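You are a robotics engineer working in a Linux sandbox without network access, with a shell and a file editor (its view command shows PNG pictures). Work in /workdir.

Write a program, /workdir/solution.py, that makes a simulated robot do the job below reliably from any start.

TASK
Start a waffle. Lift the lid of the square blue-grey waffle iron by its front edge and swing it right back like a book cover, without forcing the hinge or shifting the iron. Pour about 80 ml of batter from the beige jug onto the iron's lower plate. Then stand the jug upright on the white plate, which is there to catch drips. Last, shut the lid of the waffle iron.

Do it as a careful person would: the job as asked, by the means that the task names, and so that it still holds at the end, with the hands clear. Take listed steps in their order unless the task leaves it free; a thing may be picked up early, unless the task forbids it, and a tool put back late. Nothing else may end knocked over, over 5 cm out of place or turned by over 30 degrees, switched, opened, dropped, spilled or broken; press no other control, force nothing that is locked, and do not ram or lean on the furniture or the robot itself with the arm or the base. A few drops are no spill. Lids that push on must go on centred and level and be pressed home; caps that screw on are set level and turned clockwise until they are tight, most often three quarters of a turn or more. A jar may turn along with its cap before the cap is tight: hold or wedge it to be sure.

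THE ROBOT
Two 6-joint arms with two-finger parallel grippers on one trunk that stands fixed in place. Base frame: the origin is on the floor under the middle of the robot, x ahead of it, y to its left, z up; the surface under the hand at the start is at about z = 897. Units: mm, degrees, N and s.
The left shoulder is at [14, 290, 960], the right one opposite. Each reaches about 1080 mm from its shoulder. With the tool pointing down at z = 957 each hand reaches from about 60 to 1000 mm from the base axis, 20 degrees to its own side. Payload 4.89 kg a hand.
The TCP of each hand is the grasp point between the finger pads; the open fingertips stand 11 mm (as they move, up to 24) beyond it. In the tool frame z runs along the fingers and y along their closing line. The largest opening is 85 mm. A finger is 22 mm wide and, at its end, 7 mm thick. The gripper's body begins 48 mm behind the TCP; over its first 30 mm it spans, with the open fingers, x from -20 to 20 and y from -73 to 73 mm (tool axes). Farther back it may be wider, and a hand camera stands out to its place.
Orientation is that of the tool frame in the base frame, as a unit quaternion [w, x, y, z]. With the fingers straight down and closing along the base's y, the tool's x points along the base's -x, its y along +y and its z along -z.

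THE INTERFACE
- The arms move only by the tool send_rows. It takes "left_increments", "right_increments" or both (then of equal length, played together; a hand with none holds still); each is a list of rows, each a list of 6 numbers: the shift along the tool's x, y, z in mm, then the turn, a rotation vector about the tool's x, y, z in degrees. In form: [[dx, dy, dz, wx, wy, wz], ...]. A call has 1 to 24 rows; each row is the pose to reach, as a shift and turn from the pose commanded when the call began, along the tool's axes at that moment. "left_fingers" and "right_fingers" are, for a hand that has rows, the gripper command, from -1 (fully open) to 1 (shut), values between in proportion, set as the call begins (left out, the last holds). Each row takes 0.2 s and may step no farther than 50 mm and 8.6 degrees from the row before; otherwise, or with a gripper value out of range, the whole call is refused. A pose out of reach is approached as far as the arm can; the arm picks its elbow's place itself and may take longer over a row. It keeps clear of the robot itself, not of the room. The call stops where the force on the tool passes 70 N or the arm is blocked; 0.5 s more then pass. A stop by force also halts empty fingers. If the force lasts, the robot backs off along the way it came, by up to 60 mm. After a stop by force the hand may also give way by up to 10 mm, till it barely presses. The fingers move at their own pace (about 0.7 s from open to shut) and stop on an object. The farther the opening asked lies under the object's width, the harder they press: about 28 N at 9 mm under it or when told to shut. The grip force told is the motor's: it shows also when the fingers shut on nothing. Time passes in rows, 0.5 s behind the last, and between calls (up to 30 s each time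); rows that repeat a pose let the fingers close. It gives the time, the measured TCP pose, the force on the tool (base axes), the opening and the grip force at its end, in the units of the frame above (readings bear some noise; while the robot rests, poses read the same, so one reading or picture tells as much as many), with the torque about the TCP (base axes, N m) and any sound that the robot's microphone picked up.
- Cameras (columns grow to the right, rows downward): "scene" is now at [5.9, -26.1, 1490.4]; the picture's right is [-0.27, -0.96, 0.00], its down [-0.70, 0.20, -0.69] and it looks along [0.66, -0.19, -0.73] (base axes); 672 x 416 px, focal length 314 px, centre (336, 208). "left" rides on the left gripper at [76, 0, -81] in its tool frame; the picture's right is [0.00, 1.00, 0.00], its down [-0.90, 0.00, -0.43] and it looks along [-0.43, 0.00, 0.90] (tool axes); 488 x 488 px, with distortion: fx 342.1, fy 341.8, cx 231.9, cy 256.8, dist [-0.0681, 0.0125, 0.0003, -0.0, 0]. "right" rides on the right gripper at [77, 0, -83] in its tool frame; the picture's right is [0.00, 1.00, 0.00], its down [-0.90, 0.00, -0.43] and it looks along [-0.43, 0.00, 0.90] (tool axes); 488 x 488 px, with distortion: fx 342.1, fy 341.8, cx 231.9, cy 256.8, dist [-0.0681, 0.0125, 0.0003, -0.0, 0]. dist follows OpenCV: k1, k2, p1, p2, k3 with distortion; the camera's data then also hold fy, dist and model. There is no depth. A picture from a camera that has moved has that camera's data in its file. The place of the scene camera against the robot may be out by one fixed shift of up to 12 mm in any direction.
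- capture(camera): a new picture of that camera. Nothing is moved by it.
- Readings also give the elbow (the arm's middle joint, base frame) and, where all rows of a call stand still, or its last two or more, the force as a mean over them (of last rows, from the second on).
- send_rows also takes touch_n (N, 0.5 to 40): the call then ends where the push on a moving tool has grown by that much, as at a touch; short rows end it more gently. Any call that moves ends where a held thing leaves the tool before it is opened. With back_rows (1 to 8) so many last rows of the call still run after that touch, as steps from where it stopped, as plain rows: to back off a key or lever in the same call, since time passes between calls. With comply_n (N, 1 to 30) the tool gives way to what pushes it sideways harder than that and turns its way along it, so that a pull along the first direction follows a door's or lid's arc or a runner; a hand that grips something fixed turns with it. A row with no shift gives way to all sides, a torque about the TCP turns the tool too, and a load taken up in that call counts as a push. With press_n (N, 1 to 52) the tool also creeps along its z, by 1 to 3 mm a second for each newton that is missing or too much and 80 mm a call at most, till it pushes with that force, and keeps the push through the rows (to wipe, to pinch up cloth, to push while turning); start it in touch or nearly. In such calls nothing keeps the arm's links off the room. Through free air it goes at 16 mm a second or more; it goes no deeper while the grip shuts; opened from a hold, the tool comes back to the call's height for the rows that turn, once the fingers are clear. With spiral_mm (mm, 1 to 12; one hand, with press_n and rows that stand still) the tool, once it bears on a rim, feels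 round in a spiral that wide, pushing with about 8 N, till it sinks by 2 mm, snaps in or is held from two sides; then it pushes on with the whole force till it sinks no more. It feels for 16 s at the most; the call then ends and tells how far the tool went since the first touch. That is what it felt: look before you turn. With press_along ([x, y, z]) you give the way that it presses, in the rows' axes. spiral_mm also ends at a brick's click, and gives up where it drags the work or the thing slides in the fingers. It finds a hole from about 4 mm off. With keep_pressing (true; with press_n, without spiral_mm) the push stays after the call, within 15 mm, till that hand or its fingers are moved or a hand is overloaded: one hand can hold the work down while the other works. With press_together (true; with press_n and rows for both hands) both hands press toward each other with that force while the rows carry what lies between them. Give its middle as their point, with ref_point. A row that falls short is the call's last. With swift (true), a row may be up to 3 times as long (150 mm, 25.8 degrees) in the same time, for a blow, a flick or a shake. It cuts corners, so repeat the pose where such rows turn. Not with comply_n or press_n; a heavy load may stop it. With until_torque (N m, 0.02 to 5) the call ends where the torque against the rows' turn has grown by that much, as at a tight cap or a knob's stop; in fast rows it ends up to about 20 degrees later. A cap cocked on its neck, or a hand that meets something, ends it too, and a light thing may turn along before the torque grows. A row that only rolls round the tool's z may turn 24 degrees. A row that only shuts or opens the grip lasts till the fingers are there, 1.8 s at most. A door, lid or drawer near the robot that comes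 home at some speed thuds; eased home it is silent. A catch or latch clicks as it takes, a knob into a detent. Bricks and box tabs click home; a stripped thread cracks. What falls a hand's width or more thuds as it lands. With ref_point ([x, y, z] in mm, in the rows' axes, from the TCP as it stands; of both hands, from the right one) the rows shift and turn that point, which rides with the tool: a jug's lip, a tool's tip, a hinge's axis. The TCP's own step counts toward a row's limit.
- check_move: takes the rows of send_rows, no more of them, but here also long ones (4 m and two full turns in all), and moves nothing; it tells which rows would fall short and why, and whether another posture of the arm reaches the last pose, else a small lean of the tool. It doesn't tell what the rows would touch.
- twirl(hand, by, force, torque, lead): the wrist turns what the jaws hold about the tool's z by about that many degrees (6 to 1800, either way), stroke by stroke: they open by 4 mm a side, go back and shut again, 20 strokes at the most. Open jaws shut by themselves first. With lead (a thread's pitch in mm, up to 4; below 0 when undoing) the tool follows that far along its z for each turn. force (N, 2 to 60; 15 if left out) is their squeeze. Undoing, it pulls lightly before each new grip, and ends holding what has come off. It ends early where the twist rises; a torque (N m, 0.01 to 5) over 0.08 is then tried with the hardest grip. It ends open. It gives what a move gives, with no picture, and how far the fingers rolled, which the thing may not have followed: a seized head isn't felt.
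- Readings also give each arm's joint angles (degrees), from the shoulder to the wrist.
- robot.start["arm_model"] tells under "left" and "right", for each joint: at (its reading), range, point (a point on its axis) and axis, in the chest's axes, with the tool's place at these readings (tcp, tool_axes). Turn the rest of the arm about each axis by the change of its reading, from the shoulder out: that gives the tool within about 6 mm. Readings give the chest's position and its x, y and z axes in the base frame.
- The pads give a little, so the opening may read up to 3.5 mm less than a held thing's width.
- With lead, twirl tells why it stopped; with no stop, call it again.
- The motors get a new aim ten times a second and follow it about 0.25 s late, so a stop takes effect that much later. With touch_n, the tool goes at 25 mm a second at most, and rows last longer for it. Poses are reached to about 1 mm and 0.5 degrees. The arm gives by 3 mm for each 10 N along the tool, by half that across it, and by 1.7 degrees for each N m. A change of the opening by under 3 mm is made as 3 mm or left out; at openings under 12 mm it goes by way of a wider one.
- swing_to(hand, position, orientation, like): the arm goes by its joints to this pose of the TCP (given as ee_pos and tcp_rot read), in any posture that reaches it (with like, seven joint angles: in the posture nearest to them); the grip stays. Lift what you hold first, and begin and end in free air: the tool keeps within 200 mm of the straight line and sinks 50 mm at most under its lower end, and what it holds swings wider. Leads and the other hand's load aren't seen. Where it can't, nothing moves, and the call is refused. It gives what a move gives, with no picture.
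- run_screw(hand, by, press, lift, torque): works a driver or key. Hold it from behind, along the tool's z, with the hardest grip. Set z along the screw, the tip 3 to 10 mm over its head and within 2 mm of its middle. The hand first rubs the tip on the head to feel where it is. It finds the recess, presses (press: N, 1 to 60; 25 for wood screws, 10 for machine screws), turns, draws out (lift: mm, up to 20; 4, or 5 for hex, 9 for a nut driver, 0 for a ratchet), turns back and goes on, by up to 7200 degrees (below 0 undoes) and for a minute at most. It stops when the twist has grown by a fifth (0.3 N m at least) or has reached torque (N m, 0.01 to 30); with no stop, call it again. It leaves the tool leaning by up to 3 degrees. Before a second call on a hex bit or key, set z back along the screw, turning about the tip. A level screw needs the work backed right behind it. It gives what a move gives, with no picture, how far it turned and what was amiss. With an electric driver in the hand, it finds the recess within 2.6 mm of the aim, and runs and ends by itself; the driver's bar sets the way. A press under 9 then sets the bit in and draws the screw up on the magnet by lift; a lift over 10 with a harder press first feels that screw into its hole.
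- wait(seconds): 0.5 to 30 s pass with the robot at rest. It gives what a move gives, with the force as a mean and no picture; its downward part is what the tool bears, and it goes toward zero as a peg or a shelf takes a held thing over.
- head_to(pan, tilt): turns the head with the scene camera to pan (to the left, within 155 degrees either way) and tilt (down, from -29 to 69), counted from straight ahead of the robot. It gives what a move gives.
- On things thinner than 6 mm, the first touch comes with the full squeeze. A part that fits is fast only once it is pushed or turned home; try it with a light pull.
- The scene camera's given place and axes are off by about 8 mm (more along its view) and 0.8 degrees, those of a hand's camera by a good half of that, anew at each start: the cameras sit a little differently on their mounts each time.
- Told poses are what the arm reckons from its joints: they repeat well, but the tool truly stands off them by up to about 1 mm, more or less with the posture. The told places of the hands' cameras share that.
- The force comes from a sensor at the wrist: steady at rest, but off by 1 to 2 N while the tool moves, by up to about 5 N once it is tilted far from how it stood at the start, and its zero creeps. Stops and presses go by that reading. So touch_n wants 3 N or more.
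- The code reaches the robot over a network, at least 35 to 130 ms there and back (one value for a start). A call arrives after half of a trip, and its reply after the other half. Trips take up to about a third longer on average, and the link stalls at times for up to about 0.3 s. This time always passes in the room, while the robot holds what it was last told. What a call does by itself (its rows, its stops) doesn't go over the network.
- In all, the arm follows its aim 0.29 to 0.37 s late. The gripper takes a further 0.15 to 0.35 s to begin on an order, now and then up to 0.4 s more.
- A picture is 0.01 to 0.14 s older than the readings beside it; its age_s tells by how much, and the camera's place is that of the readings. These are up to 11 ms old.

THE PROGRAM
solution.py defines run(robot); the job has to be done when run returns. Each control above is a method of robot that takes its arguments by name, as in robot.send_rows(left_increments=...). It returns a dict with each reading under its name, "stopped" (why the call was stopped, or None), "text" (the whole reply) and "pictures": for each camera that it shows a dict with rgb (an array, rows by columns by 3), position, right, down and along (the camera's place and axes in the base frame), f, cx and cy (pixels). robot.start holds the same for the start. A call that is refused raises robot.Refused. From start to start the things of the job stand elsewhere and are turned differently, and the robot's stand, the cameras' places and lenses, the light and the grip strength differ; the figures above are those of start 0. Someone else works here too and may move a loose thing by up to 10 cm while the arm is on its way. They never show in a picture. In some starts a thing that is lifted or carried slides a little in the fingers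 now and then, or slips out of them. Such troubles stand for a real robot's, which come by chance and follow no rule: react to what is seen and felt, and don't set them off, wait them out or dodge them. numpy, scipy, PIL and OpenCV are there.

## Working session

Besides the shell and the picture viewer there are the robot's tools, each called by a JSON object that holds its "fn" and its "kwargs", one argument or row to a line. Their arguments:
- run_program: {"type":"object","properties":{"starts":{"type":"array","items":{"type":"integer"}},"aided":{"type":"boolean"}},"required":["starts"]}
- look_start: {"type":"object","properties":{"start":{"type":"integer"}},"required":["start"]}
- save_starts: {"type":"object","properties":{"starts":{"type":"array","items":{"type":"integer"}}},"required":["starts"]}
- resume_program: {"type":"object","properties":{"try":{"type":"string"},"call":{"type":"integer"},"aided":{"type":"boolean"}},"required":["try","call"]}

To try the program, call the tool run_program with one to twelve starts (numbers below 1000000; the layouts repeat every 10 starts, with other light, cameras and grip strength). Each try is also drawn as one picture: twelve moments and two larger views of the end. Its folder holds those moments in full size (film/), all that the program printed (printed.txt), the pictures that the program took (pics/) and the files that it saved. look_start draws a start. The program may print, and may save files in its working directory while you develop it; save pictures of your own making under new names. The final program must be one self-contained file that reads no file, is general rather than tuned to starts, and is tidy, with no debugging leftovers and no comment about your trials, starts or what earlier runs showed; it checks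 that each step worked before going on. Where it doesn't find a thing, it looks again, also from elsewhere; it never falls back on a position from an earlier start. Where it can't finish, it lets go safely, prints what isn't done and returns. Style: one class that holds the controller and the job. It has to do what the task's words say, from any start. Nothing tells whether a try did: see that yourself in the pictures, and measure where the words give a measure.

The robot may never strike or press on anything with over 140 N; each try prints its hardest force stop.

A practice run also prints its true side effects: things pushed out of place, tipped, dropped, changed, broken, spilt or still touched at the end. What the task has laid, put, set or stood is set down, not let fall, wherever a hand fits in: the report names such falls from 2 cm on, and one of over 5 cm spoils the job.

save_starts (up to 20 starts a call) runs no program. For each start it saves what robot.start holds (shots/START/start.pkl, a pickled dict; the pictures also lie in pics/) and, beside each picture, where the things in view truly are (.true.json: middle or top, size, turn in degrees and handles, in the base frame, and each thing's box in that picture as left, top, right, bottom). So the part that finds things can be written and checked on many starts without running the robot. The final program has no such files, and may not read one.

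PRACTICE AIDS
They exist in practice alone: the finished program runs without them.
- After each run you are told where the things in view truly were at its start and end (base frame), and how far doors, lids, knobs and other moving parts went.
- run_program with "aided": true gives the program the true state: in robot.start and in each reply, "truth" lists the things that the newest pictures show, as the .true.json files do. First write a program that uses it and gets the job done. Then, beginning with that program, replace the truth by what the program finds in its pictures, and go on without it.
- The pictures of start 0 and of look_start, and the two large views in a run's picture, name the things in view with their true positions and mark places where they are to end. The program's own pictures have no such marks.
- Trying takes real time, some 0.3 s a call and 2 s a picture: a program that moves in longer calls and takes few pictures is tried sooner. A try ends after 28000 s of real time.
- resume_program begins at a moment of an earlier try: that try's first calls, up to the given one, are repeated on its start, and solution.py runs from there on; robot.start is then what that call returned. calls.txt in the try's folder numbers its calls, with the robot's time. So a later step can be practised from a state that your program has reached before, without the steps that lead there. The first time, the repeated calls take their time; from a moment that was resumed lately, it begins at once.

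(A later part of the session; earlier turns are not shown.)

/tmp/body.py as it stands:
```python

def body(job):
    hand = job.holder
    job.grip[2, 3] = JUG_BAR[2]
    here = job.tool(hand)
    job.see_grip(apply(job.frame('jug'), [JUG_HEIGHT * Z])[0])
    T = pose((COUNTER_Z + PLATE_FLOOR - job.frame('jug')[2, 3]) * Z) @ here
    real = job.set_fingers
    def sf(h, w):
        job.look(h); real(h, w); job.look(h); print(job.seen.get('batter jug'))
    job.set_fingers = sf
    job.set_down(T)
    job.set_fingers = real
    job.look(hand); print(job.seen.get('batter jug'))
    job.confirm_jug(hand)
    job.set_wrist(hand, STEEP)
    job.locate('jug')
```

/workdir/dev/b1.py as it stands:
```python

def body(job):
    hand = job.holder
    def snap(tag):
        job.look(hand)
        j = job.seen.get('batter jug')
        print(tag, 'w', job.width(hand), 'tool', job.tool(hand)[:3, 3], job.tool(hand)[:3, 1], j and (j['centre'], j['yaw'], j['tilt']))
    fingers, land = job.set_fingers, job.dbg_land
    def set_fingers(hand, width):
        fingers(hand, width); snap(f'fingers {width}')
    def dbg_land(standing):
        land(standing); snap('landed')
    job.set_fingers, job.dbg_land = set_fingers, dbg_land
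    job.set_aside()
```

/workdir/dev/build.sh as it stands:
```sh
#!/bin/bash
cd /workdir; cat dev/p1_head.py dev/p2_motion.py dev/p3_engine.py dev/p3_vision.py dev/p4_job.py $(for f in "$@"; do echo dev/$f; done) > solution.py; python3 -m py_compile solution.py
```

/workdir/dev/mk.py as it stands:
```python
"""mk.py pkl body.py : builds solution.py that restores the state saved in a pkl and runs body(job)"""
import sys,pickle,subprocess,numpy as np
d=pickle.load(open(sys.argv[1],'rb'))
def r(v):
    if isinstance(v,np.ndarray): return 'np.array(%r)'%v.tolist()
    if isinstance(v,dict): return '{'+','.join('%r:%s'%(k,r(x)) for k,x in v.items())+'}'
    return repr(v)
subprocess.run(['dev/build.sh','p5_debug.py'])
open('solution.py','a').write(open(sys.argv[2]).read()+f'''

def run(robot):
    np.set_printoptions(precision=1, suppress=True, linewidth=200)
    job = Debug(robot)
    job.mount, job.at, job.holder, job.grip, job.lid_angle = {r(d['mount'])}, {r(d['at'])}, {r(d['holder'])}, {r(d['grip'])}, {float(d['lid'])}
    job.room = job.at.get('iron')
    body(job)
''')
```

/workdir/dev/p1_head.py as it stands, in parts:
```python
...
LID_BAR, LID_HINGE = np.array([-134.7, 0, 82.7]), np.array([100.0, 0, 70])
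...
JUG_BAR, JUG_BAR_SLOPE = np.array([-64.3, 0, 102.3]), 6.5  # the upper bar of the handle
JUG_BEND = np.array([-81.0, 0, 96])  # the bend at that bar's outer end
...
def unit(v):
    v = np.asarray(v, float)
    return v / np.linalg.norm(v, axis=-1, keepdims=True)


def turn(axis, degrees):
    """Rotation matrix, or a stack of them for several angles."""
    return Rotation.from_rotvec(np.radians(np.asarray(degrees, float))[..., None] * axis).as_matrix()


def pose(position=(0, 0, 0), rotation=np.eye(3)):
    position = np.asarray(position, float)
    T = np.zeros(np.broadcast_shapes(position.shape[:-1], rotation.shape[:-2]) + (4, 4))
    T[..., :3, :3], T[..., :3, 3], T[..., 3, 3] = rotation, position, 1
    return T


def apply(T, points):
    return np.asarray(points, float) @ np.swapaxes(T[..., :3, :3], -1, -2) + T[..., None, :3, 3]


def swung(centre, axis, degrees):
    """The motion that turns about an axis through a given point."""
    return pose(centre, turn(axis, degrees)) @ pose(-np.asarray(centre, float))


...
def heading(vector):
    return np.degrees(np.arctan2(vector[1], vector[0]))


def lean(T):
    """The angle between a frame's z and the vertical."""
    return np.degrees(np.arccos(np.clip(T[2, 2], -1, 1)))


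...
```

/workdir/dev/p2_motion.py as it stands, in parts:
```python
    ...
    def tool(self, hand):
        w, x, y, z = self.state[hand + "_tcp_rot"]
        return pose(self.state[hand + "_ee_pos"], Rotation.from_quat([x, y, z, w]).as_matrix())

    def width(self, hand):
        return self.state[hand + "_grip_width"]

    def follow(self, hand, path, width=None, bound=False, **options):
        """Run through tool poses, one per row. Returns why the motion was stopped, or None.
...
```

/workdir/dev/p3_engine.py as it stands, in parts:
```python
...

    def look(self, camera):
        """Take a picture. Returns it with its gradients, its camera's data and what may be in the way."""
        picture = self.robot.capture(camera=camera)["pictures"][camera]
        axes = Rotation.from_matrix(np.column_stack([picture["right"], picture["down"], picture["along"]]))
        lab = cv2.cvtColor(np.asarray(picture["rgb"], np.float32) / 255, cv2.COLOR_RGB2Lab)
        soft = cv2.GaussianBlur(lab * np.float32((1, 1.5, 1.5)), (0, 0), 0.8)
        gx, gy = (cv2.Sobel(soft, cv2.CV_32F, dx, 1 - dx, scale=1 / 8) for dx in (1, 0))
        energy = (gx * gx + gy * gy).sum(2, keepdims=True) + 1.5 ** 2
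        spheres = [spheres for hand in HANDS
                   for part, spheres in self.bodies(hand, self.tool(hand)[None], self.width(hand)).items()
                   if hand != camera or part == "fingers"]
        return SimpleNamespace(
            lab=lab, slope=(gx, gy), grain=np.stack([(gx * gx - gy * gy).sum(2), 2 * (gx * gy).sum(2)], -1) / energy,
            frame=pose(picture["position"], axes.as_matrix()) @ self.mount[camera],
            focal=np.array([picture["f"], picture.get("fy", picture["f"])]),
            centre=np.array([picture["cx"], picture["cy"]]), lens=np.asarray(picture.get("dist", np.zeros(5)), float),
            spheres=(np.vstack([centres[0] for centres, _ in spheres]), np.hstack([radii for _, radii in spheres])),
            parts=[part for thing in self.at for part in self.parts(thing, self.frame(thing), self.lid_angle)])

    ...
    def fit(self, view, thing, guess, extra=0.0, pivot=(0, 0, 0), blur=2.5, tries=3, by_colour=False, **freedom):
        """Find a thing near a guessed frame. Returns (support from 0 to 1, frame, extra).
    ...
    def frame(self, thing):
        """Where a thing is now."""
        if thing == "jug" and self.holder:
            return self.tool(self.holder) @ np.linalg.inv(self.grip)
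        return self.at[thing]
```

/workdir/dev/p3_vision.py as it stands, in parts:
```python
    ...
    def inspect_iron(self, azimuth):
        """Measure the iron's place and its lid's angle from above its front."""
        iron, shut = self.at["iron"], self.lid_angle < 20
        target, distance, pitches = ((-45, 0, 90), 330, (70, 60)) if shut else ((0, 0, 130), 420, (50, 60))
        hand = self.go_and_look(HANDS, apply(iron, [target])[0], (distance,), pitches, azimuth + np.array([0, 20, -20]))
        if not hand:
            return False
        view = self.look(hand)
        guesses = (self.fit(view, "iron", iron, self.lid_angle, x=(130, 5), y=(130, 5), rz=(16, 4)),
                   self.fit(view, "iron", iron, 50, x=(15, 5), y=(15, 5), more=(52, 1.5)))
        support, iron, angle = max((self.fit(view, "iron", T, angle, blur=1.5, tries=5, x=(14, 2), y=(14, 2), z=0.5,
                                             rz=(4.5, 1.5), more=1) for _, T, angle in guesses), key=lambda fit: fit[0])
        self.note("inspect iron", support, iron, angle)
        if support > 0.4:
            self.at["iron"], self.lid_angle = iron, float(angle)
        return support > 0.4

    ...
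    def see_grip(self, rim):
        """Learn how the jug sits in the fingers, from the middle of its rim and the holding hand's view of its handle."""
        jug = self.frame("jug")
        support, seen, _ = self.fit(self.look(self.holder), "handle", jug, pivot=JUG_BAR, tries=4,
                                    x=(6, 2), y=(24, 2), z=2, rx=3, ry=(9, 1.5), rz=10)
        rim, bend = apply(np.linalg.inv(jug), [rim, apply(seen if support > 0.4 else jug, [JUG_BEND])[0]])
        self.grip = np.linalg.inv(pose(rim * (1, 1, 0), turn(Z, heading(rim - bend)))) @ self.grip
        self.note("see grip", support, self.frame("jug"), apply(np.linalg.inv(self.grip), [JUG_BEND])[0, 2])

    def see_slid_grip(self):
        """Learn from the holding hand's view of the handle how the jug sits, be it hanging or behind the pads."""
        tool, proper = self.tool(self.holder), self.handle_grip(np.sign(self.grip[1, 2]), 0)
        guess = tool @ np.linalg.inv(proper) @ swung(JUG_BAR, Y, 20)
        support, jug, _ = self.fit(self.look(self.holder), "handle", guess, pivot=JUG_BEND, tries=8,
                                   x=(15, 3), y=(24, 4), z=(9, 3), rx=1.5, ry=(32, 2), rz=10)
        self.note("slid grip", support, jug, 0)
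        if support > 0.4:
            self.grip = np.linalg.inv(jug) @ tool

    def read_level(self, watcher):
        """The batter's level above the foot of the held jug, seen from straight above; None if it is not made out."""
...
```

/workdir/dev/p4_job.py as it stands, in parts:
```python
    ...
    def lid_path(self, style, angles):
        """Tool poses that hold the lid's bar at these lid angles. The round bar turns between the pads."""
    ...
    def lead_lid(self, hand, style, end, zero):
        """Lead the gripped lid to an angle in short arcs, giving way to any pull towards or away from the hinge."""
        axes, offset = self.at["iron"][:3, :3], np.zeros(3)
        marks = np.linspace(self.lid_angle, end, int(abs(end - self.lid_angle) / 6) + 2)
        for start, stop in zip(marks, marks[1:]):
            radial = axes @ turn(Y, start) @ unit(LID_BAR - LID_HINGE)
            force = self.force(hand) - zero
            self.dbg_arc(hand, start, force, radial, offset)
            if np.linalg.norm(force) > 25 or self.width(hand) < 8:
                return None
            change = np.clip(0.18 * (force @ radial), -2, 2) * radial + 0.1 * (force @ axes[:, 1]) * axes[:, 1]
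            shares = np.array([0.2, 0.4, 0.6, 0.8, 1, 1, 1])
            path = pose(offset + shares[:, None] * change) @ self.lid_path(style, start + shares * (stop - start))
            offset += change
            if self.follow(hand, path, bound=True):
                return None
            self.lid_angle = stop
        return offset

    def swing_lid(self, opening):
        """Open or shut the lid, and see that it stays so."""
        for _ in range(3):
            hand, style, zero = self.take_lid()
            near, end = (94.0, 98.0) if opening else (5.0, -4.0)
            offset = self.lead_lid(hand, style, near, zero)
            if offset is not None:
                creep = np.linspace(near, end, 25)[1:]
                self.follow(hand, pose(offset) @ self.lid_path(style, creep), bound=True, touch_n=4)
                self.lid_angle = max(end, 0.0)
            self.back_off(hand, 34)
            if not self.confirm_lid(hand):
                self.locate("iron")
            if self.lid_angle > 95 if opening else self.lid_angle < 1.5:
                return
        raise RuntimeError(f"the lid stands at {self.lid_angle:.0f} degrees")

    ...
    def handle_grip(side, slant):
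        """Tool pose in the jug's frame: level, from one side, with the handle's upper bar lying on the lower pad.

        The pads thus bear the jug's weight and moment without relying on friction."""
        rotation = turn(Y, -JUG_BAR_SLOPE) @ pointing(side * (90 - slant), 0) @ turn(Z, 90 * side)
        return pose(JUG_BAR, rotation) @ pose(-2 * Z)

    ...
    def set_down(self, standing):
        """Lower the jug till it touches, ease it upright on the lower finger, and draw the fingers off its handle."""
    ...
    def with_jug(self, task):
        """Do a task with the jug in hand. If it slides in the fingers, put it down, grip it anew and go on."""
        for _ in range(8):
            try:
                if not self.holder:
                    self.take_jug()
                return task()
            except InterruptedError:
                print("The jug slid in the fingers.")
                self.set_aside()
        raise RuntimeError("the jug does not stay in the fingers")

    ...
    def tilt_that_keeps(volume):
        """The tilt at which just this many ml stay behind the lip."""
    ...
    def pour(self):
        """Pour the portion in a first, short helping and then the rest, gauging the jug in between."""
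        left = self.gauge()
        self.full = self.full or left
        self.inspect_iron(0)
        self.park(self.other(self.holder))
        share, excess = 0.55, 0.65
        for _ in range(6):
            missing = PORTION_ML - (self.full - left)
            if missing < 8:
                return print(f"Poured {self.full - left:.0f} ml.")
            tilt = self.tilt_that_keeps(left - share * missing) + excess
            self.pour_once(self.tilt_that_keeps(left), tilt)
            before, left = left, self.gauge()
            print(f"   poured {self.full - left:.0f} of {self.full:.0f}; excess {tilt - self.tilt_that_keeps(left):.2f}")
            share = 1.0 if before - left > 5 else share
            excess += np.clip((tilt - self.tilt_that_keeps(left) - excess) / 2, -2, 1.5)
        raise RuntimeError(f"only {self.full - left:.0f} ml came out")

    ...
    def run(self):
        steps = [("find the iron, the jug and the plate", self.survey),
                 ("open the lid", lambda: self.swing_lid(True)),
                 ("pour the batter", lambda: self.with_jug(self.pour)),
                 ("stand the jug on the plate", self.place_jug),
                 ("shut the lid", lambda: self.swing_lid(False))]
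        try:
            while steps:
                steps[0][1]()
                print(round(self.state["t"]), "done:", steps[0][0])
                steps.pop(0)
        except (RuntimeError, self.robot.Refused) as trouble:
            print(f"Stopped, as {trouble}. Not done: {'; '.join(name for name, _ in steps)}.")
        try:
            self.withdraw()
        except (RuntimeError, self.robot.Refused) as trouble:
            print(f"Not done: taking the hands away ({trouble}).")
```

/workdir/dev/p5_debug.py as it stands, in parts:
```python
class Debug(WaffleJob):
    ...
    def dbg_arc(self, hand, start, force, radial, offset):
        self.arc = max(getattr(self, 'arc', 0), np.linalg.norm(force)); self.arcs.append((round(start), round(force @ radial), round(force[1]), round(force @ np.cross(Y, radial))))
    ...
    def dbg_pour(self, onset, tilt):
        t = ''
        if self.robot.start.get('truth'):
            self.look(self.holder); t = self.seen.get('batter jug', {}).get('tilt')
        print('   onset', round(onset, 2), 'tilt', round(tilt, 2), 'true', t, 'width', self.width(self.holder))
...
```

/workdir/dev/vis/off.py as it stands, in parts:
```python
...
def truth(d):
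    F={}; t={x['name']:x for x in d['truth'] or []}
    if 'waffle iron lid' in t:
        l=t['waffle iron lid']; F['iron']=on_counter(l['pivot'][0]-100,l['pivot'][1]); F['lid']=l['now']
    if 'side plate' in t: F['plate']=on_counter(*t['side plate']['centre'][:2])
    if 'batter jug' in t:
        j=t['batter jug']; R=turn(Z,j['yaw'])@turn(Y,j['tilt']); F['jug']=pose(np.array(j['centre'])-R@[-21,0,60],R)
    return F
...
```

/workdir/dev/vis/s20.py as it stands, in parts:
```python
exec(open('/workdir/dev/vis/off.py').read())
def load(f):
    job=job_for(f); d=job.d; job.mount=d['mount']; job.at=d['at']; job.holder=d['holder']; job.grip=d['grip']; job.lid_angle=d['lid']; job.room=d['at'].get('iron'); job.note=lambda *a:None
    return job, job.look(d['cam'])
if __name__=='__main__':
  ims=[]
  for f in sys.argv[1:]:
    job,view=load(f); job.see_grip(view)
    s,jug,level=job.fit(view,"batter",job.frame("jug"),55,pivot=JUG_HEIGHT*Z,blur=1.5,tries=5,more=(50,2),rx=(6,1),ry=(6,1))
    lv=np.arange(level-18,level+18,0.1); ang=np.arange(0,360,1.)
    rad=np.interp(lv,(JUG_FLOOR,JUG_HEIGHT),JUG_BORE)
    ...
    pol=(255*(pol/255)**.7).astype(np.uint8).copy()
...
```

View /workdir/dev/v.png

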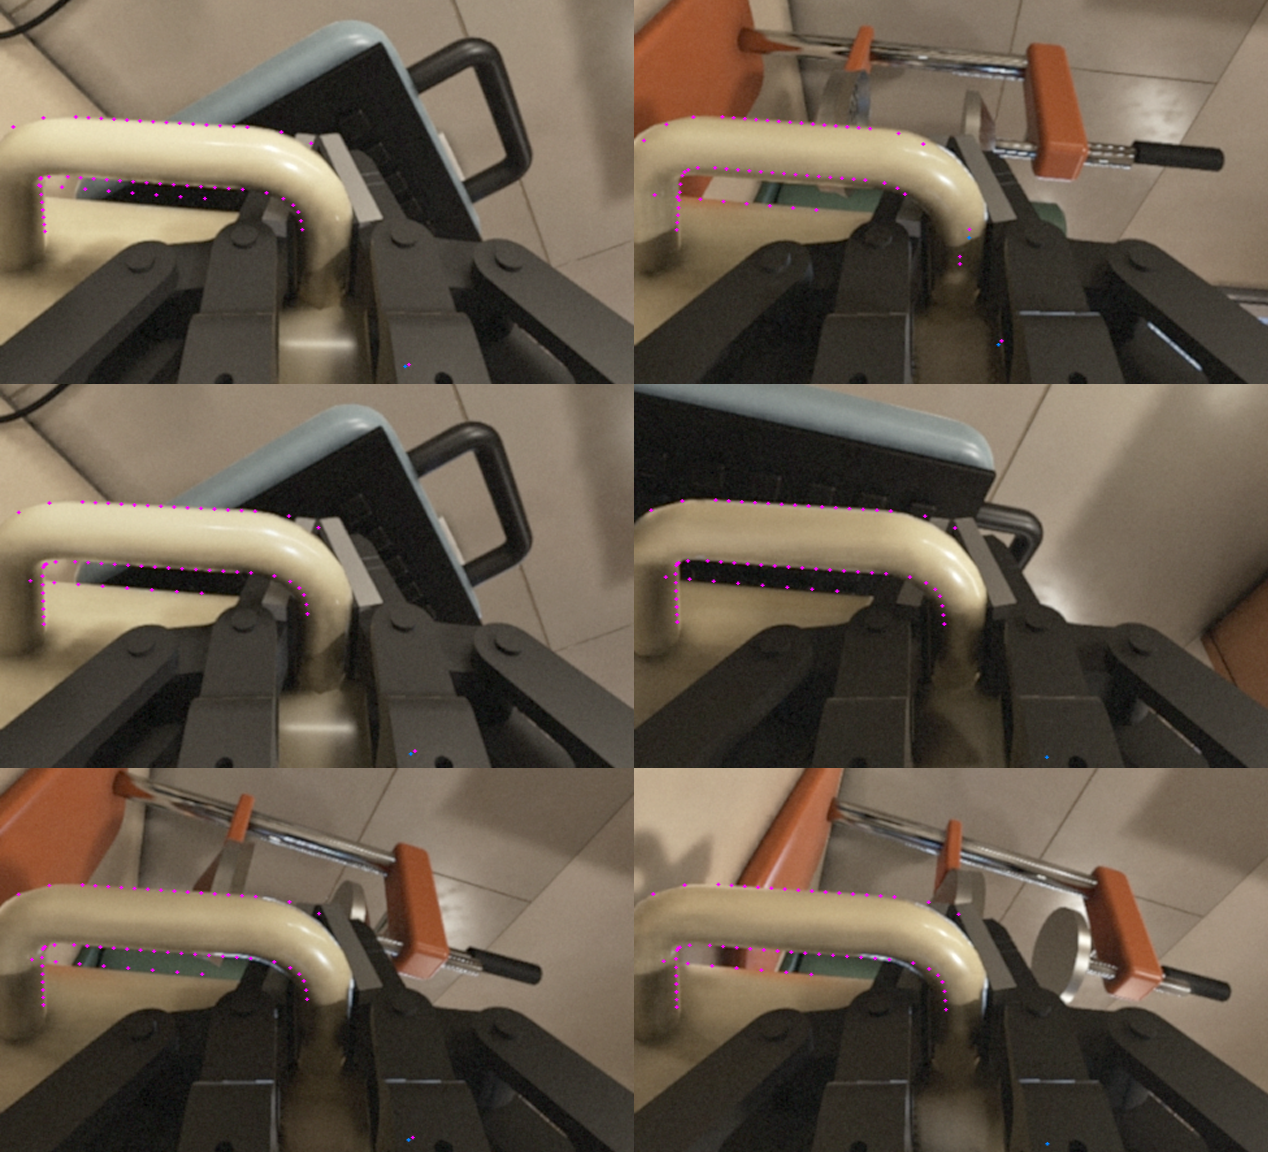

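```bash
cd /workdir; cat > dev/vis/s27.py <<'EOF'
exec(open('/workdir/dev/vis/s20.py').read().split("if __name__")[0])
from multiprocessing import Pool
files=sorted(glob.glob('runs/02[02]*/*dbg_pour.pkl')+glob.glob('runs/022*/*see_grip.pkl')[::2]+glob.glob('runs/02[4-9]*/*slid*.pkl')+glob.glob('runs/023*/0[1-4]*.pkl'))
V={'old':(JUG_BAR,1,dict(x=(15, 3), y=(24, 4), z=(9, 3), rx=1.5, ry=(32, 2), rz=10, tries=8)),
 'tight':(JUG_BEND,1,dict(x=(9, 3), y=(24, 4), z=3, rx=1.5, ry=(32, 2), rz=10, tries=8)),
 'tight nomask':(JUG_BEND,0,dict(x=(9, 3), y=(24, 4), z=3, rx=1.5, ry=(32, 2), rz=10, tries=8)),
 'tight2 nomask':(JUG_BEND,0,dict(x=(8, 2), y=(24, 2), z=(3,1.5), rx=1.5, ry=(32, 2), rz=10, tries=8)),
 'tight2':(JUG_BEND,1,dict(x=(8, 2), y=(24, 2), z=(3,1.5), rx=1.5, ry=(32, 2), rz=10, tries=8)),}
def one(a):
    f,k=a; piv,mask,KW=V[k]
    job,view=load(f); hand=job.d['cam']
    if not mask: view.spheres=(view.spheres[0][:1]*0+9999,view.spheres[1][:1])
    G=job.tool(hand)@np.linalg.inv(job.handle_grip(np.sign(job.grip[1,2]),0))
    t0=time.time()
    s,J,_=job.fit(view,"handle",G@swung(piv,Y,20),pivot=JUG_BEND,**KW)
    j=[t for t in job.d['truth'] if t['name']=='batter jug'][0]
    return np.r_[s,lean(J)-j['tilt'],(apply(J,[(-21,0,60)])[0]-j['centre'])@J[:3,:3],(heading(np.cross(J[:3,1],Z))-j['yaw']+180)%360-180,time.time()-t0]
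cv2.setNumThreads(1)
with Pool(os.cpu_count()) as p:
  for k in V:
    R=np.array(p.map(one,[(f,k) for f in files]))
    print(k,len(R),'min support',R[:,0].min().round(2),'mean',R.mean(0),'sd',R.std(0),'max',np.abs(R).max(0))
    for f,r in zip(files,R):
        if r[0]<0.42 or np.abs(r[1:5]).max()>6.5 and 'old'!=k: print('    ',f,r)
EOF
nproc; time python3 dev/vis/s27.py
```

```text
2
old 93 min support 0.49 mean [ 0.63  0.24 -0.38 -0.36  0.4   0.11  0.93] sd [0.06 0.93 2.47 4.   2.06 2.69 0.05] max [ 0.74  2.96  8.66 12.62  7.35  8.63  1.01]
tight 93 min support 0.48 mean [ 0.62  0.2  -0.27 -0.44  0.44  0.57  0.2 ] sd [0.06 0.96 3.11 3.94 1.72 2.79 0.01] max [ 0.74  4.03 16.93 21.33  6.52  8.23  0.23]
     runs/020_start109/18_dbg_pour.pkl [ 0.59  0.31  0.23 -9.31  0.8  -6.02  0.18]
     runs/020_start109/20_dbg_pour.pkl [  0.48  -0.99   0.73 -12.73   1.63  -6.04   0.18]
     runs/022_start112/21_dbg_pour.pkl [ 0.59 -0.22  8.14 -1.06  1.23 -1.59  0.2 ]
     runs/022_start112/23_see_grip.pkl [ 0.62 -1.4  16.93  5.75 -6.52 -1.42  0.18]
     runs/022_start114/23_dbg_pour.pkl [ 0.56  0.37  4.12 -6.66 -4.05 -0.68  0.23]
     runs/022_start115/14_see_grip.pkl [ 0.66  2.59  0.39 -6.94 -0.33 -4.56  0.22]
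     runs/022_start116/20_see_grip.pkl [ 0.49  0.59  3.25 -6.99 -3.44  2.24  0.21]
     runs/022_start129/23_see_grip.pkl [ 0.54 -0.41  9.09 -6.53 -3.06 -0.04  0.19]
     runs/022_start129/25_see_grip.pkl [ 0.53  4.03 11.19 21.33  0.45  7.54  0.18]
tight nomask 93 min support 0.42 mean [ 0.58  0.23 -0.41 -0.21  0.32  0.13  0.19] sd [0.07 1.18 2.31 5.11 1.49 3.04 0.01] max [ 0.72  4.51 11.63 21.41  4.09  9.53  0.21]
     runs/020_start105/11_dbg_pour.pkl [  0.48  -0.33  -0.39 -11.21   1.33  -5.51   0.18]
     runs/020_start105/13_dbg_pour.pkl [ 0.42  0.29 -0.53 -8.87  1.58 -5.44  0.18]
     runs/020_start109/18_dbg_pour.pkl [ 0.5   0.27 -0.39 -9.52  1.18 -5.95  0.17]
     runs/020_start109/20_dbg_pour.pkl [ 0.44 -2.92  0.75 -8.06  0.84 -5.78  0.18]
     runs/020_start110/11_dbg_pour.pkl [ 0.55  0.89  5.23  6.6  -4.09  0.58  0.17]
     runs/022_start112/21_dbg_pour.pkl [ 0.5  -1.25  2.34 14.45  1.83 -1.31  0.2 ]
     runs/022_start113/19_see_grip.pkl [  0.57   4.51  -1.38 -14.58  -2.86  -9.53   0.21]
     runs/022_start115/14_see_grip.pkl [ 0.64  2.55  0.37 -6.83 -0.3  -4.5   0.19]
     runs/022_start115/20_see_grip.pkl [ 0.64  0.27  1.07 -7.11 -1.32 -5.09  0.2 ]
     runs/022_start116/14_see_grip.pkl [ 0.5   1.1   3.32 -7.53 -3.54  1.44  0.19]
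     runs/022_start129/23_see_grip.pkl [ 0.49  4.1  11.04 20.91 -0.33  7.69  0.18]
     runs/022_start129/25_see_grip.pkl [ 0.45  3.49 11.63 21.41 -0.01  6.32  0.2 ]
     runs/023_start119/03_snap.pkl [ 0.49 -3.44 -2.02 -9.09 -3.93 -4.29  0.19]
     runs/023_start119/04_snap.pkl [ 0.45 -2.84 -2.62 -8.18 -3.49 -1.88  0.2 ]
tight2 nomask 93 min support 0.45 mean [ 0.6   0.09 -0.78 -0.61  0.6   0.35  1.08] sd [0.06 0.92 1.56 3.36 1.42 2.67 0.08] max [ 0.73  2.54  4.33 12.94  4.18  8.41  1.23]
     runs/020_start105/11_dbg_pour.pkl [  0.48  -0.32  -0.35 -11.29   1.29  -5.53   1.09]
     runs/020_start109/20_dbg_pour.pkl [  0.58  -2.3    0.85 -10.22   3.84  -6.16   1.15]
     runs/022_start115/14_see_grip.pkl [ 0.64  2.54  0.37 -6.83 -0.3  -4.49  0.97]
     runs/022_start115/16_dbg_pour.pkl [  0.53  -0.69   0.32 -12.94   0.38  -4.62   0.95]
     runs/022_start115/20_see_grip.pkl [ 0.64  0.27  1.06 -7.12 -1.31 -5.11  0.9 ]
     runs/022_start126/12_see_grip.pkl [ 0.52  0.86  3.05 -7.87 -3.23 -2.23  1.04]
tight2 93 min support 0.52 mean [ 0.64  0.17 -0.3  -0.38  0.34  0.25  1.19] sd [0.05 0.92 3.28 3.7  1.99 2.65 0.05] max [ 0.74  2.59 17.66 10.74  6.06  8.22  1.29]
     runs/020_start109/20_dbg_pour.pkl [  0.58  -2.2    0.82 -10.06   3.77  -6.04   1.08]
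     runs/022_start112/16_dbg_pour.pkl [ 0.57  0.68  2.22  9.09 -2.37 -4.99  1.09]
     runs/022_start112/23_see_grip.pkl [ 0.65  1.05 17.66  9.58 -5.98  3.11  1.16]
     runs/022_start112/25_see_grip.pkl [ 0.66  0.83 17.66  9.25 -6.    2.82  1.16]
     runs/022_start115/14_see_grip.pkl [ 0.66  2.59  0.39 -6.93 -0.32 -4.56  1.11]
     runs/022_start115/16_dbg_pour.pkl [  0.59  -0.42  -0.35 -10.74   0.65  -4.12   1.14]
     runs/022_start126/12_see_grip.pkl [ 0.59  0.91  3.15 -7.97 -3.32 -2.18  1.24]
     runs/022_start126/23_see_grip.pkl [ 0.62  1.4   3.2  -7.85 -3.02 -2.22  1.24]
     runs/022_start129/23_see_grip.pkl [ 0.56  1.49  7.4   6.7  -6.06 -6.29  1.27]
real	2m56.419s
user	5m32.830s
sys	0m8.338s
```

```bash
cd /workdir; cat > dev/vis/s28.py <<'EOF'
exec(open('/workdir/dev/vis/s20.py').read().split("if __name__")[0])
from multiprocessing import Pool
files=sorted(glob.glob('runs/022*/*see_grip.pkl'))
V={'present':(None,1,dict(pivot=JUG_BAR, tries=4, x=(6, 2), y=(24, 2), z=2, rx=3, ry=(9, 1.5), rz=10)),
 'present nomask':(None,0,dict(pivot=JUG_BAR, tries=4, x=(6, 2), y=(24, 2), z=2, rx=3, ry=(9, 1.5), rz=10)),
 'tight2 nomask':(JUG_BEND,0,dict(pivot=JUG_BEND,x=(8, 2), y=(24, 2), z=(3,1.5), rx=1.5, ry=(32, 2), rz=10, tries=8)),}
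def one(a):
    f,k=a; piv,mask,KW=V[k]
    job,view=load(f); hand=job.d['cam']
    if not mask: view.spheres=(view.spheres[0][:1]*0+9999,view.spheres[1][:1])
    G=job.tool(hand)@np.linalg.inv(job.handle_grip(np.sign(job.grip[1,2]),0))
    t0=time.time()
    s,J,_=job.fit(view,"handle",job.frame('jug') if piv is None else G@swung(piv,Y,20),**KW)
    j=[t for t in job.d['truth'] if t['name']=='batter jug'][0]
    T=truth(job.d)['jug']
    return np.r_[s,(apply(J,[JUG_BEND])[0]-apply(T,[JUG_BEND])[0])@job.tool(hand)[:3,:3],time.time()-t0]
cv2.setNumThreads(1)
with Pool(os.cpu_count()) as p:
  for k in V:
    R=np.array(p.map(one,[(f,k) for f in files]))
    print(k,len(R),'min support',R[:,0].min().round(2),'mean',R.mean(0),'sd',R.std(0),'max',np.abs(R).max(0))
    print(np.sort(np.abs(R[:,3]))[-10:])
EOF
time python3 dev/vis/s28.py
```

```text
present 78 min support 0.46 mean [ 0.62  1.98  0.11 -0.82  0.13] sd [0.06 1.58 1.78 2.34 0.01] max [0.74 6.1  4.32 5.61 0.14]
[3.8  3.96 4.05 4.16 4.26 4.48 4.84 5.15 5.17 5.61]
present nomask 78 min support 0.41 mean [ 0.57  1.61  0.21 -0.09  0.12] sd [0.07 1.49 1.94 2.14 0.01] max [0.68 5.39 4.66 4.58 0.14]
[3.2  3.33 3.65 3.67 3.79 3.92 3.97 4.11 4.5  4.58]
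tight2 nomask 78 min support 0.45 mean [ 0.59  1.56  0.31 -0.01  1.12] sd [0.06 2.08 2.26 3.57 0.05] max [0.68 6.12 5.94 7.54 1.27]
[6.27 6.29 6.7  6.7  6.86 7.09 7.46 7.52 7.53 7.54]
real	0m57.440s
user	1m49.091s
sys	0m3.326s
```

```bash
cd /workdir; python3 - <<'EOF'
p='dev/p3_engine.py'; s=open(p).read()
s=s.replace('''if hand != camera or part == "fingers"]''','''if hand != camera or part == "fingers" and hand != self.holder]''')
open(p,'w').write(s)
p='dev/p3_vision.py'; s=open(p).read()
s=s.replace('''swung(JUG_BAR, Y, 20)''','''swung(JUG_BEND, Y, 20)''').replace('x=(15, 3), y=(24, 4), z=(9, 3), rx=1.5, ry=(32, 2), rz=10)','x=(8, 2), y=(24, 2), z=(3, 1.5), rx=1.5, ry=(32, 2), rz=10)')
s=s.replace('seen if support > 0.4 else jug','seen if support > 0.35 else jug').replace('''        if support > 0.4:
            self.grip = np.linalg.inv(jug) @ tool''','''        if support > 0.35:
            self.grip = np.linalg.inv(jug) @ tool''')
open(p,'w').write(s)
EOF
python3 dev/mk.py runs/022_start119/13_read_level.pkl dev/b1.py
```

```text
(no output)
```

{"fn": "resume_program", "kwargs": {
  "try": "022_start119",
  "call": 51,
  "aided": true
}}

```text
start 119: the program ran to its end; ended at 149 s after 22 calls; force stops 0; side effects: none; picture: runs/025_start119/film.png
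truly, at the start (base frame, mm): waffle iron lid middle [766.0, 100.0, 979.0], turned to -0.0 degrees (shut 0.0, open 100.0); batter jug middle [501.0, -47.0, 957.0], turned -130.0 degrees; waffle iron middle [761.0, 100.0, 929.0], turned -90.0 degrees; side plate middle [516.0, 246.0, 908.0], turned 5.0 degrees; citrus press ram middle [770.0, -230.0, 1161.0], slid to -0.0 (shut 0.0, open 70.0)
truly, at the end (base frame, mm): waffle iron lid middle [895.0, 100.0, 1069.0], turned to 97.2 degrees (shut 0.0, open 100.0); batter jug middle [526.0, -93.0, 957.0], turned -134.0 degrees; waffle iron middle [761.0, 100.0, 929.0], turned -90.0 degrees; side plate middle [516.0, 246.0, 908.0], turned 5.0 degrees; tableware top drawer middle [671.0, 125.0, 737.0], slid to 0.0 (shut 0.0, open 440.0); citrus press middle [790.0, -230.0, 1069.0], turned -90.0 degrees; citrus press ram middle [770.0, -230.0, 1161.0], slid to -0.0 (shut 0.0, open 70.0); sandwich press switch middle [659.0, 360.0, 925.0], turned to -7.0 degrees (shut -7.0, open 7.0); soda bottle cap middle [710.0, -635.0, 1110.0], turned 90.0 degrees
truly, parts that move: waffle iron lid turns from 0 (shut) to 100 (open) degrees: -0 at the start, -0 to 97.2 on the way, 97.2 at the end; citrus press ram slides from 0 (shut) to 70 (open) mm: -0 at the start, -0 to -0 on the way, -0 at the end; waffle iron switch turns from -25 (shut) to 25 (open) degrees: -25 at the start, -25 to -25 on the way, -25 at the end; sandwich press switch turns from -7 (shut) to 7 (open) degrees: -7 at the start, -7 to -7 on the way, -7 at the end; sandwich press lid turns from 0 (shut) to 100 (open) degrees: -0 at the start, -0 to -0 on the way, -0 at the end; citrus press lever turns from 0 (shut) to 90 (open) degrees: -0 at the start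, -0 to -0 on the way, -0 at the end; tableware top drawer slides from 0 (shut) to 440 (open) mm: 0 at the start, 0 to 0 on the way, 0 at the end; toaster lever slides from 0 (shut) to 76 (open) mm: -0 at the start, -0 to -0 on the way, -0 at the end
119 slid grip 0.57 0 err [-1.2 -2.6  0. ] yaw -0.3 tilt 6.4 true 9 | grip [-6.5 -4.4  0.8] [-1.1 -6.6 -3.2] w 14.9
125 slid grip 0.57 0 err [-1.9 -2.1  0.9] yaw -1.3 tilt 0.6 true 3 | grip [-6.  -4.4  0.1] [-1.1 -6.3 -2.7] w 14.9
   landed stopped in row 6 (le [0.3 0.6 3.4] 14.9
landed w 14.9 tool [ 553.3  -56.5 1003.3] [0.2 0.2 1. ] ([525.0, -95.0, 960.0], -131.0, 3)
fingers 34 w 34.1 tool [ 553.4  -56.6 1003.7] [0.2 0.1 1. ] ([526.0, -93.0, 957.0], -134.0, 0)
fingers 34 w 34.1 tool [ 555.5  -54.5 1000.6] [0.2 0.1 1. ] ([526.0, -93.0, 957.0], -134.0, 0)
fingers 0 w 0.0 tool [ 505.3   -4.7 1001.2] [0.2 0.1 1. ] ([526.0, -93.0, 957.0], -134.0, 0)
fingers 34 w 34.1 tool [ 505.3   -4.7 1001.2] [0.2 0.1 1. ] ([526.0, -93.0, 957.0], -134.0, 0)
```

```bash
cd /workdir; grep -h "lid force" runs/022*/printed.txt | cut -c1-130; cat > dev/moved.py <<'EOF'
import glob,pickle,numpy as np,sys
for r in sorted(glob.glob(sys.argv[1])):
    last={}
    for f in sorted(glob.glob(r+'/*.pkl')):
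        d=pickle.load(open(f,'rb'))
        for t in d['truth'] or []:
            n=t['name']
            if 'centre' not in t or n in('waffle iron lid',): continue
            c=np.array(t['centre'])
            if n=='batter jug' and (d['holder'] or last.get('held')): last['held']=1; continue
            if n in last and np.linalg.norm(c-last[n])>3: print(f,n,last[n],c)
            last[n]=c
EOF
python3 dev/moved.py 'runs/02[02]*'
```

```text
   lid force 6.2 
   lid force 10.1 [(98, 0, 0, -1), (93, -10, 0, 3), (87, -5, 0, 2), (81, 1, -1, 2), (75, 1, 3, 2), (69, 3, 1, 2), (63, 0, 0, 1), (
   lid force 6.1 
   lid force 9.1 [(98, 0, 0, -1), (92, -9, 0, 3), (87, -9, 0, 2), (81, 0, 0, 3), (75, 2, 0, 3), (69, 2, 0, 2), (63, 0, -1, 1), (57
   lid force 5.3 
   lid force 11.1 [(99, 0, 0, 0), (93, -11, -1, 3), (87, -9, 0, 3), (81, -1, 2, 2), (76, 1, 3, 2), (70, 2, 1, 2), (64, -1, 3, 1), 
   lid force 5.9 
   lid force 6.4 
   lid force 6.1 
   lid force 3.8 
   lid force 6.1 
   lid force 12.5 [(98, -1, 0, -1), (92, -12, -1, 3), (86, -9, -1, 1), (81, 1, 0, 2), (75, 4, -1, 2), (69, 2, 2, 2), (63, 2, -1, 1
   lid force 5.7 
   lid force 9.2 [(98, -1, 0, -1), (92, -9, -1, 3), (86, -7, 2, 3), (80, 0, 2, 3), (75, 2, 0, 3), (69, 3, 0, 2), (63, 1, 3, 1), (5
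   lid force 6.4 
   lid force 5.9 
   lid force 17.8 [(98, -1, 0, 0), (92, -18, 0, 3), (86, -17, 0, 1), (80, -12, 1, 2), (75, 0, -2, 2), (69, 3, 1, 2), (63, 2, -4, 2
   lid force 5.9 
   lid force 17.4 [(98, -1, 0, -1), (92, -17, 0, 3), (86, -15, 0, 3), (81, -8, -1, 3), (75, -5, -1, 2), (69, 2, -2, 3), (63, 2, 0,
   lid force 5.9 
   lid force 6.9 
   lid force 5.7 
   lid force 5.7 
runs/020_start101/09_inspect_jug.pkl batter jug [477. -96. 957.] [523. -94. 957.]
runs/020_start103/08_inspect_jug.pkl batter jug [ 462. -125.  957.] [ 467. -127.  957.]
runs/020_start107/01_calibrate.pkl slice of bread [479. 690. 916.] [479. 825. 916.]
runs/020_start107/02_calibrate.pkl slice of bread [479. 825. 916.] [479. 690. 916.]
runs/020_start107/02_calibrate.pkl slice of bread [479. 690. 916.] [479. 825. 916.]
runs/020_start107/03_overviews.pkl slice of bread [479. 825. 916.] [479. 690. 916.]
runs/020_start107/03_overviews.pkl slice of bread [479. 690. 916.] [479. 825. 916.]
runs/020_start107/08_inspect_jug.pkl batter jug [ 456. -114.  957.] [ 456. -121.  957.]
runs/022_start113/10_inspect_jug.pkl batter jug [ 462. -125.  957.] [ 467. -127.  957.]
runs/022_start117/01_calibrate.pkl slice of bread [479. 690. 916.] [479. 825. 916.]
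runs/022_start117/02_calibrate.pkl slice of bread [479. 825. 916.] [479. 690. 916.]
runs/022_start117/02_calibrate.pkl slice of bread [479. 690. 916.] [479. 825. 916.]
runs/022_start117/03_overviews.pkl slice of bread [479. 825. 916.] [479. 690. 916.]
runs/022_start117/03_overviews.pkl slice of bread [479. 690. 916.] [479. 825. 916.]
runs/022_start117/10_inspect_jug.pkl batter jug [ 456. -114.  957.] [ 456. -120.  957.]
runs/022_start119/11_inspect_jug.pkl batter jug [501. -47. 957.] [527. -95. 957.]
```

```bash
cd /workdir; cat > dev/weigh.py <<'EOF'
import glob,pickle,numpy as np,sys,re
np.set_printoptions(precision=2,suppress=True,linewidth=200)
for r in sorted(glob.glob(sys.argv[1])):
    rows=[]
    for f in sorted(glob.glob(r+'/*read_level.pkl')):
        d=pickle.load(open(f,'rb')); h=d['holder']; st=d['state']
        F=st.get(h+'_mean force',st[h+'_contact_force'])
        rows.append((int(f.split('/')[-1][:2]),F[2],round(float(np.degrees(np.arctan2(d['tool'][h][1,2],d['tool'][h][0,2]))))))
    t=open(r+'/printed.txt').read()
    print(r[5:],rows,re.findall(r'poured (\d+) of (\d+)',t))
EOF
python3 dev/weigh.py 'runs/022*'
```

```text
022_start112 [(11, -7.17, 30), (13, -7.18, 30), (17, -6.53, 30), (19, -6.54, 30), (22, -6.27, 30), (24, -6.29, 30)] [('46', '233'), ('79', '233')]
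022_start113 [(12, -4.87, -30), (14, -4.85, -30), (18, -4.4, 0), (20, -4.38, 0), (23, -3.66, 0), (25, -3.64, 0)] [('43', '236'), ('87', '236')]
022_start114 [(11, -3.36, 30), (13, -3.37, 30), (18, -3.07, 30), (20, -3.06, 30), (24, -2.62, 30), (26, -2.61, 30), (29, -2.29, 30), (31, -2.42, 30)] [('49', '257'), ('79', '257')]
022_start115 [(11, -5.77, 0), (13, -5.78, 0), (17, -5.32, 0), (19, -5.75, 0), (22, -4.72, 0), (24, -4.7, 0), (26, -4.87, 0)] [('37', '221'), ('75', '221')]
022_start116 [(11, -3.91, -60), (13, -3.88, -60), (17, -3.1, -60), (19, -3.11, -60), (22, -2.74, -60), (24, -2.74, -60), (26, -2.81, -60)] [('48', '236'), ('76', '236')]
022_start117 [(12, -2.56, -60), (14, -2.55, -60), (19, -2.19, -60), (21, -2.17, -60), (25, -1.84, -60), (27, -1.85, -60), (29, -1.83, -60), (32, -1.18, -60), (34, -1.19, -60)] [('40', '233'), ('73', '233')]
022_start118 [(11, -5.02, -30), (13, -5.03, -30), (17, -5.2, 0), (19, -5.19, 0), (22, -4.84, 0), (24, -4.83, 0)] [('40', '228'), ('73', '228')]
022_start119 [(13, -4.13, -30), (15, -4.0, -30)] []
022_start120 [(11, -1.87, 30), (13, -1.97, 30), (18, -0.92, 30), (20, -0.89, 30), (24, -0.32, 30), (26, -0.34, 30), (29, -0.43, 30), (31, -0.45, 30)] [('46', '250'), ('79', '250')]
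022_start121 [(11, -4.72, -30), (13, -4.69, -30), (17, -4.76, 0), (19, -4.8, 0), (22, -4.39, 0), (24, -4.44, 0)] [('43', '219'), ('79', '219')]
022_start126 [(11, -5.73, -60), (13, -5.7, -60), (17, -5.66, -60), (19, -5.68, -60), (22, -5.0, -60), (24, -5.02, -60), (26, -5.01, -60)] [('40', '216'), ('78', '216')]
022_start129 [(11, -4.6, -30), (13, -4.6, -30), (17, -3.27, 0), (19, -3.31, 0), (22, -3.3, 0), (24, -3.32, 0)] [('52', '277'), ('82', '277')]
```

```bash
cd /workdir; python3 - <<'EOF'
p='dev/p4_job.py'; s=open(p).read()
a=s.index('        axes, offset = self.at["iron"][:3, :3], np.zeros(3)'); b=s.index('    def swing_lid(self, opening):')
s=s[:a]+'''        axes, offset, step = self.at["iron"][:3, :3], np.zeros(3), 2.0
        shares = np.array([0.2, 0.4, 0.6, 0.8, 1, 1, 1])
        while abs(end - self.lid_angle) > 0.1:
            radial = axes @ turn(Y, self.lid_angle) @ unit(LID_BAR - LID_HINGE)
            force = self.force(hand) - zero
            self.dbg_arc(hand, self.lid_angle, force, radial, offset)
            if np.linalg.norm(force) > 25 or self.width(hand) < 8:
                return None
            step = min(1.3 * step, 6) if abs(force @ radial) < 4 else 3
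            angles = self.lid_angle + shares * np.clip(end - self.lid_angle, -step, step)
            change = np.clip(0.18 * (force @ radial), -2, 2) * radial + 0.1 * (force @ axes[:, 1]) * axes[:, 1]
            path = pose(offset + shares[:, None] * change) @ self.lid_path(style, angles)
            if self.follow(hand, path, bound=True):
                return None
            self.lid_angle, offset = angles[-1], offset + change
        return offset

'''+s[b:]
s=s.replace('print("The jug slid in the fingers.")','print("The jug slid in the fingers; it is put down and gripped anew.")')
s=s.replace('''            print(f"   poured {self.full - left:.0f} of {self.full:.0f}; excess {tilt - self.tilt_that_keeps(left):.2f}")''','''            self.dbg_print(f"   poured {self.full - left:.0f} of {self.full:.0f}; excess {tilt - self.tilt_that_keeps(left):.2f}")''')
s=s.replace('''print(round(self.state["t"]), "done:", steps[0][0])''','''self.dbg_print(round(self.state["t"]), "done:", steps[0][0])''')
open(p,'w').write(s)
p='dev/p5_debug.py'; s=open(p).read()
s=s.replace(' print(',' self.dbg_print(')
s=s.replace('''    def look(self, camera):''','''    LOUD = False
    def dbg_print(self, *a):
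        with open('log.txt', 'a') as f: print(*a, file=f)
        if self.LOUD: print(*a)
    def look(self, camera):''',1)
open(p,'w').write(s)
p='dev/mk.py'; s=open(p).read()
s=s.replace("job = Debug(robot)","job = Debug(robot); job.LOUD = True")
open(p,'w').write(s)
EOF
cat > dev/final.sh <<'EOF'
#!/bin/bash
cd /workdir; cat dev/p1_head.py dev/p2_motion.py dev/p3_engine.py dev/p3_vision.py dev/p4_job.py | grep -vE '^\s+self\.(note|dbg_[a-z]+)\(' > solution.py; python3 -m py_compile solution.py
EOF
chmod +x dev/final.sh; cat dev/fake.py | head -90; grep -n "print" dev/p5_debug.py | cut -c1-120
```

```text
"""kinematic dry run of the planner on saved and random layouts"""
import sys,json,pickle,time,os
exec(''.join(open('/workdir/dev/'+f).read() for f in ('p1_head.py','p2_motion.py','p3_engine.py','p3_vision.py','p4_job.py')))
def quat(T):
    q=Rotation.from_matrix(T[:3,:3]).as_quat(); return [q[3],*q[:3]]
class Fake:
    def __init__(s,n):
        s.start=pickle.load(open(f'/workdir/shots/{n%20}/start.pkl','rb')); s.start.pop('pictures')
        th={}
        for c in ['scene','left','right']:
            for t in json.load(open(f'/workdir/shots/{n%20}/pics/000_{c}.true.json'))['things']: th[t['name']]=t
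        l=th['waffle iron lid']; j=th['batter jug']; R=turn(Z,j['yaw'])
        s.true={'iron':on_counter(l['pivot'][0]-100,l['pivot'][1]),'plate':on_counter(*th['side plate']['centre'][:2]),'jug':pose(np.array(j['centre'])-R@[-21,0,60],R)}
        if n>=20:
            rng=np.random.default_rng(n)
            while True:
                I=s.true['iron'][:2,3]; big=n>=1000
                J=I+(rng.uniform(-275,-170),rng.uniform(-420,-60) if big else rng.uniform(-330,-100)); P=I+(rng.uniform(-265,-215),rng.uniform(-30,150) if big else rng.uniform(40,150))
                T=on_counter(*J,rng.uniform(-180,180)); h=apply(T,[(-90,0,0)])[0][:2]
                inside=lambda p,m:(p[0]>I[0]-125-m and abs(p[1]-I[1])<100+m) or (p[0]>I[0]-109-m and p[1]<I[1]-240+m)
                if np.linalg.norm(J-P)>175 and np.linalg.norm(h-P)>120 and not inside(J,60) and not inside(h,15): break
            s.true['jug']=T; s.true['plate']=on_counter(*P)
        s.st=dict(s.start); s.calls=0
    def send_rows(s,**k):
        s.calls+=1
        for h in HANDS:
            if h+'_increments' in k:
                rows=np.array(k[h+'_increments']); w,x,y,z=s.st[h+'_tcp_rot']
                T=pose(s.st[h+'_ee_pos'],Rotation.from_quat([x,y,z,w]).as_matrix())
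                P=[T]+[T@pose(r[:3],Rotation.from_rotvec(np.radians(r[3:])).as_matrix()) for r in rows]
                for a,b in zip(P,P[1:]):
                    g=gap(a,b); assert g[0]<=50 and g[1]<=8.6,g
                s.st[h+'_ee_pos']=P[-1][:3,3]; s.st[h+'_tcp_rot']=quat(P[-1]); s.st['t']+=0.2*len(rows)+0.5
                if h+'_fingers' in k: s.st[h+'_grip_width']=max(13,(1-k[h+'_fingers'])*42.5)
                s.st[h+'_mean force']=[0,0,0]
        s.st['stopped']=None
        return dict(s.st)
    def swing_to(s,hand,position,orientation,like):
        s.st[hand+'_ee_pos']=position; s.st[hand+'_tcp_rot']=orientation; s.st[hand+'_joint angles']=like; s.st['t']+=5; return dict(s.st)
    def head_to(s,**k): return dict(s.st)
    def wait(s,seconds): s.st['t']+=seconds; return dict(s.st)
    class Refused(Exception): pass
class Dry(WaffleJob):
    levels=None
    def look(s,c): return SimpleNamespace(frame=np.eye(4))
    def fit(s,view,thing,guess,extra=0.0,**k):
        if thing=='batter':
            s.levels=s.levels or [42,42,35,35,30,30]; return 1,guess,s.levels.pop(0)
        if thing=='iron': return 1,s.robot.true['iron'],s.lid_angle
        if thing=='plate': return 1,s.robot.true['plate'],0
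        if thing=='body' and 'jug' not in s.at: return 1,s.robot.true['jug'],0
        return 1,guess,extra
    def note(s,*a): pass
    dbg_arc=dbg_pour=dbg_land=dbg_oblique=note
    def plan_lid(s):
        r=super().plan_lid(); s.log.append(f'lid {r[0][0]} {r[1]}'); return r
    def plan_jug(s,jug):
        r=super().plan_jug(jug)
        if jug is s.at['jug'] and r[1]: s.log.append(f"jug {r[0]:.0f} {r[1][0]} {round(heading(r[2][:3,2]))} az {round(heading((jug@r[2])[:3,2]))}")
        return r
    def turn_jug(s,hand,path):
        super().turn_jug(hand,path); s.at['jug']=path[-1]@np.linalg.inv(path[0])@s.at['jug']; s.log.append(f'TURN {hand[0]} {3*len(path)-3}')
    def plan_gauging(s):
        r=super().plan_gauging(); s.log.append(f"gauge {np.linalg.norm((r[0]@np.linalg.inv(s.grip)-s.at['plate'])[:2,3]):.0f} {round(heading(r[0][:3,2]))}"); return r
def dry(n):
    global print
    t=time.time(); f=Fake(n); d=Dry(f); d.log=[]; out=[]; import builtins; print=lambda *a:out.append(' '.join(map(str,a)))
    try: d.run()
    except RuntimeError as e: d.log.append(f'FAIL {e}')
    d.log+=['FAIL '+o for o in out if 'not done' in o.lower()]
    builtins.print(n,(f.true['jug']-f.true['iron'])[:2,3].round(),round(heading(f.true['jug'][:3,0])),(f.true['plate']-f.true['iron'])[:2,3].round(),' | '.join(d.log),f.calls,round(f.st['t']),round(time.time()-t,1),flush=True)
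if __name__=='__main__':
    for n in range(int(sys.argv[1]),int(sys.argv[2])): dry(n)
8:    def dbg_print(self, *a):
9:        with open('log.txt', 'a') as f: print(*a, file=f)
10:        if self.LOUD: print(*a)
28:        np.set_printoptions(precision=1, suppress=True, linewidth=200)
43:        self.dbg_print(round(self.state['t']), what, round(float(support), 2), np.round(extra, 2).tolist(), out)
49:        self.dbg_print('   lid force', round(self.arc, 1), self.arcs if self.arc > 9 else '')
54:        self.dbg_print('   onset', round(onset, 2), 'tilt', round(tilt, 2), 'true', t, 'width', self.width(self.holde
56:        self.dbg_print('   landed', (self.state['stopped'] or '')[:20], (self.tool(self.holder) - standing)[:3, 3], s
59:        if w != getattr(self, 'w', None): self.dbg_print(round(self.state['t']), '   width', w)
64:        if not r and mm > 2: self.dbg_print(round(self.state['t']), '   TOUCHED', (np.linalg.inv(goal) @ self.tool(ha
68:        if jug is self.at['jug']: self.dbg_print('   jug plan', round(r[0]), r[1], r[1] and (round(heading(r[2][:3, 2
71:        r = WaffleJob.plan_lid(self); self.dbg_print('   lid plan', r); return r
```

```bash
cd /workdir; python3 - <<'EOF'
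p='dev/fake.py'; s=open(p).read()
s=s.replace("max(13,(1-k","max(0 if getattr(s,'empty',0) else 13,(1-k").replace("dbg_arc=dbg_pour","dbg_print=dbg_arc=dbg_pour")
s=s.replace("    def plan_lid(s):","""    def set_down(s,T):
        s.robot.empty=1; super().set_down(T); s.robot.empty=0
    def plan_lid(s):""")
open(p,'w').write(s)
EOF
python3 dev/fake.py 0 4 | cut -c1-250; dev/build.sh p5_debug.py
```

```text
0 [-186. -328.] -100 [-230.  100.] lid l (35, 0, 1, 0) | jug 34 r 90 az -10 | gauge 0 30 | gauge 0 30 | gauge 0 30 | lid r (48, 0, -1, -15) 128 340 1.8
1 [-299. -216.] -106 [-265.  123.] lid l (35, 0, 1, 0) | jug 23 l 80 az -26 | gauge 0 -30 | gauge 0 -30 | gauge 0 -30 | lid l (60, 0, -1, 0) 134 358 1.5
2 [-214. -148.] -61 [-252.   93.] lid l (35, 0, 1, 0) | jug 35 r 90 az 29 | gauge 0 30 | gauge 0 30 | gauge 0 30 | lid l (60, 0, -1, -15) 125 339 1.5
3 [-262. -196.] -102 [-230.  100.] lid l (35, 0, 1, 0) | jug 4 l 80 az -22 | TURN l 15 | jug 28 l 90 az -27 | gauge 0 -30 | gauge 0 0 | gauge 0 0 | lid r (48, 0, -1, -15) 143 389 1.8
```

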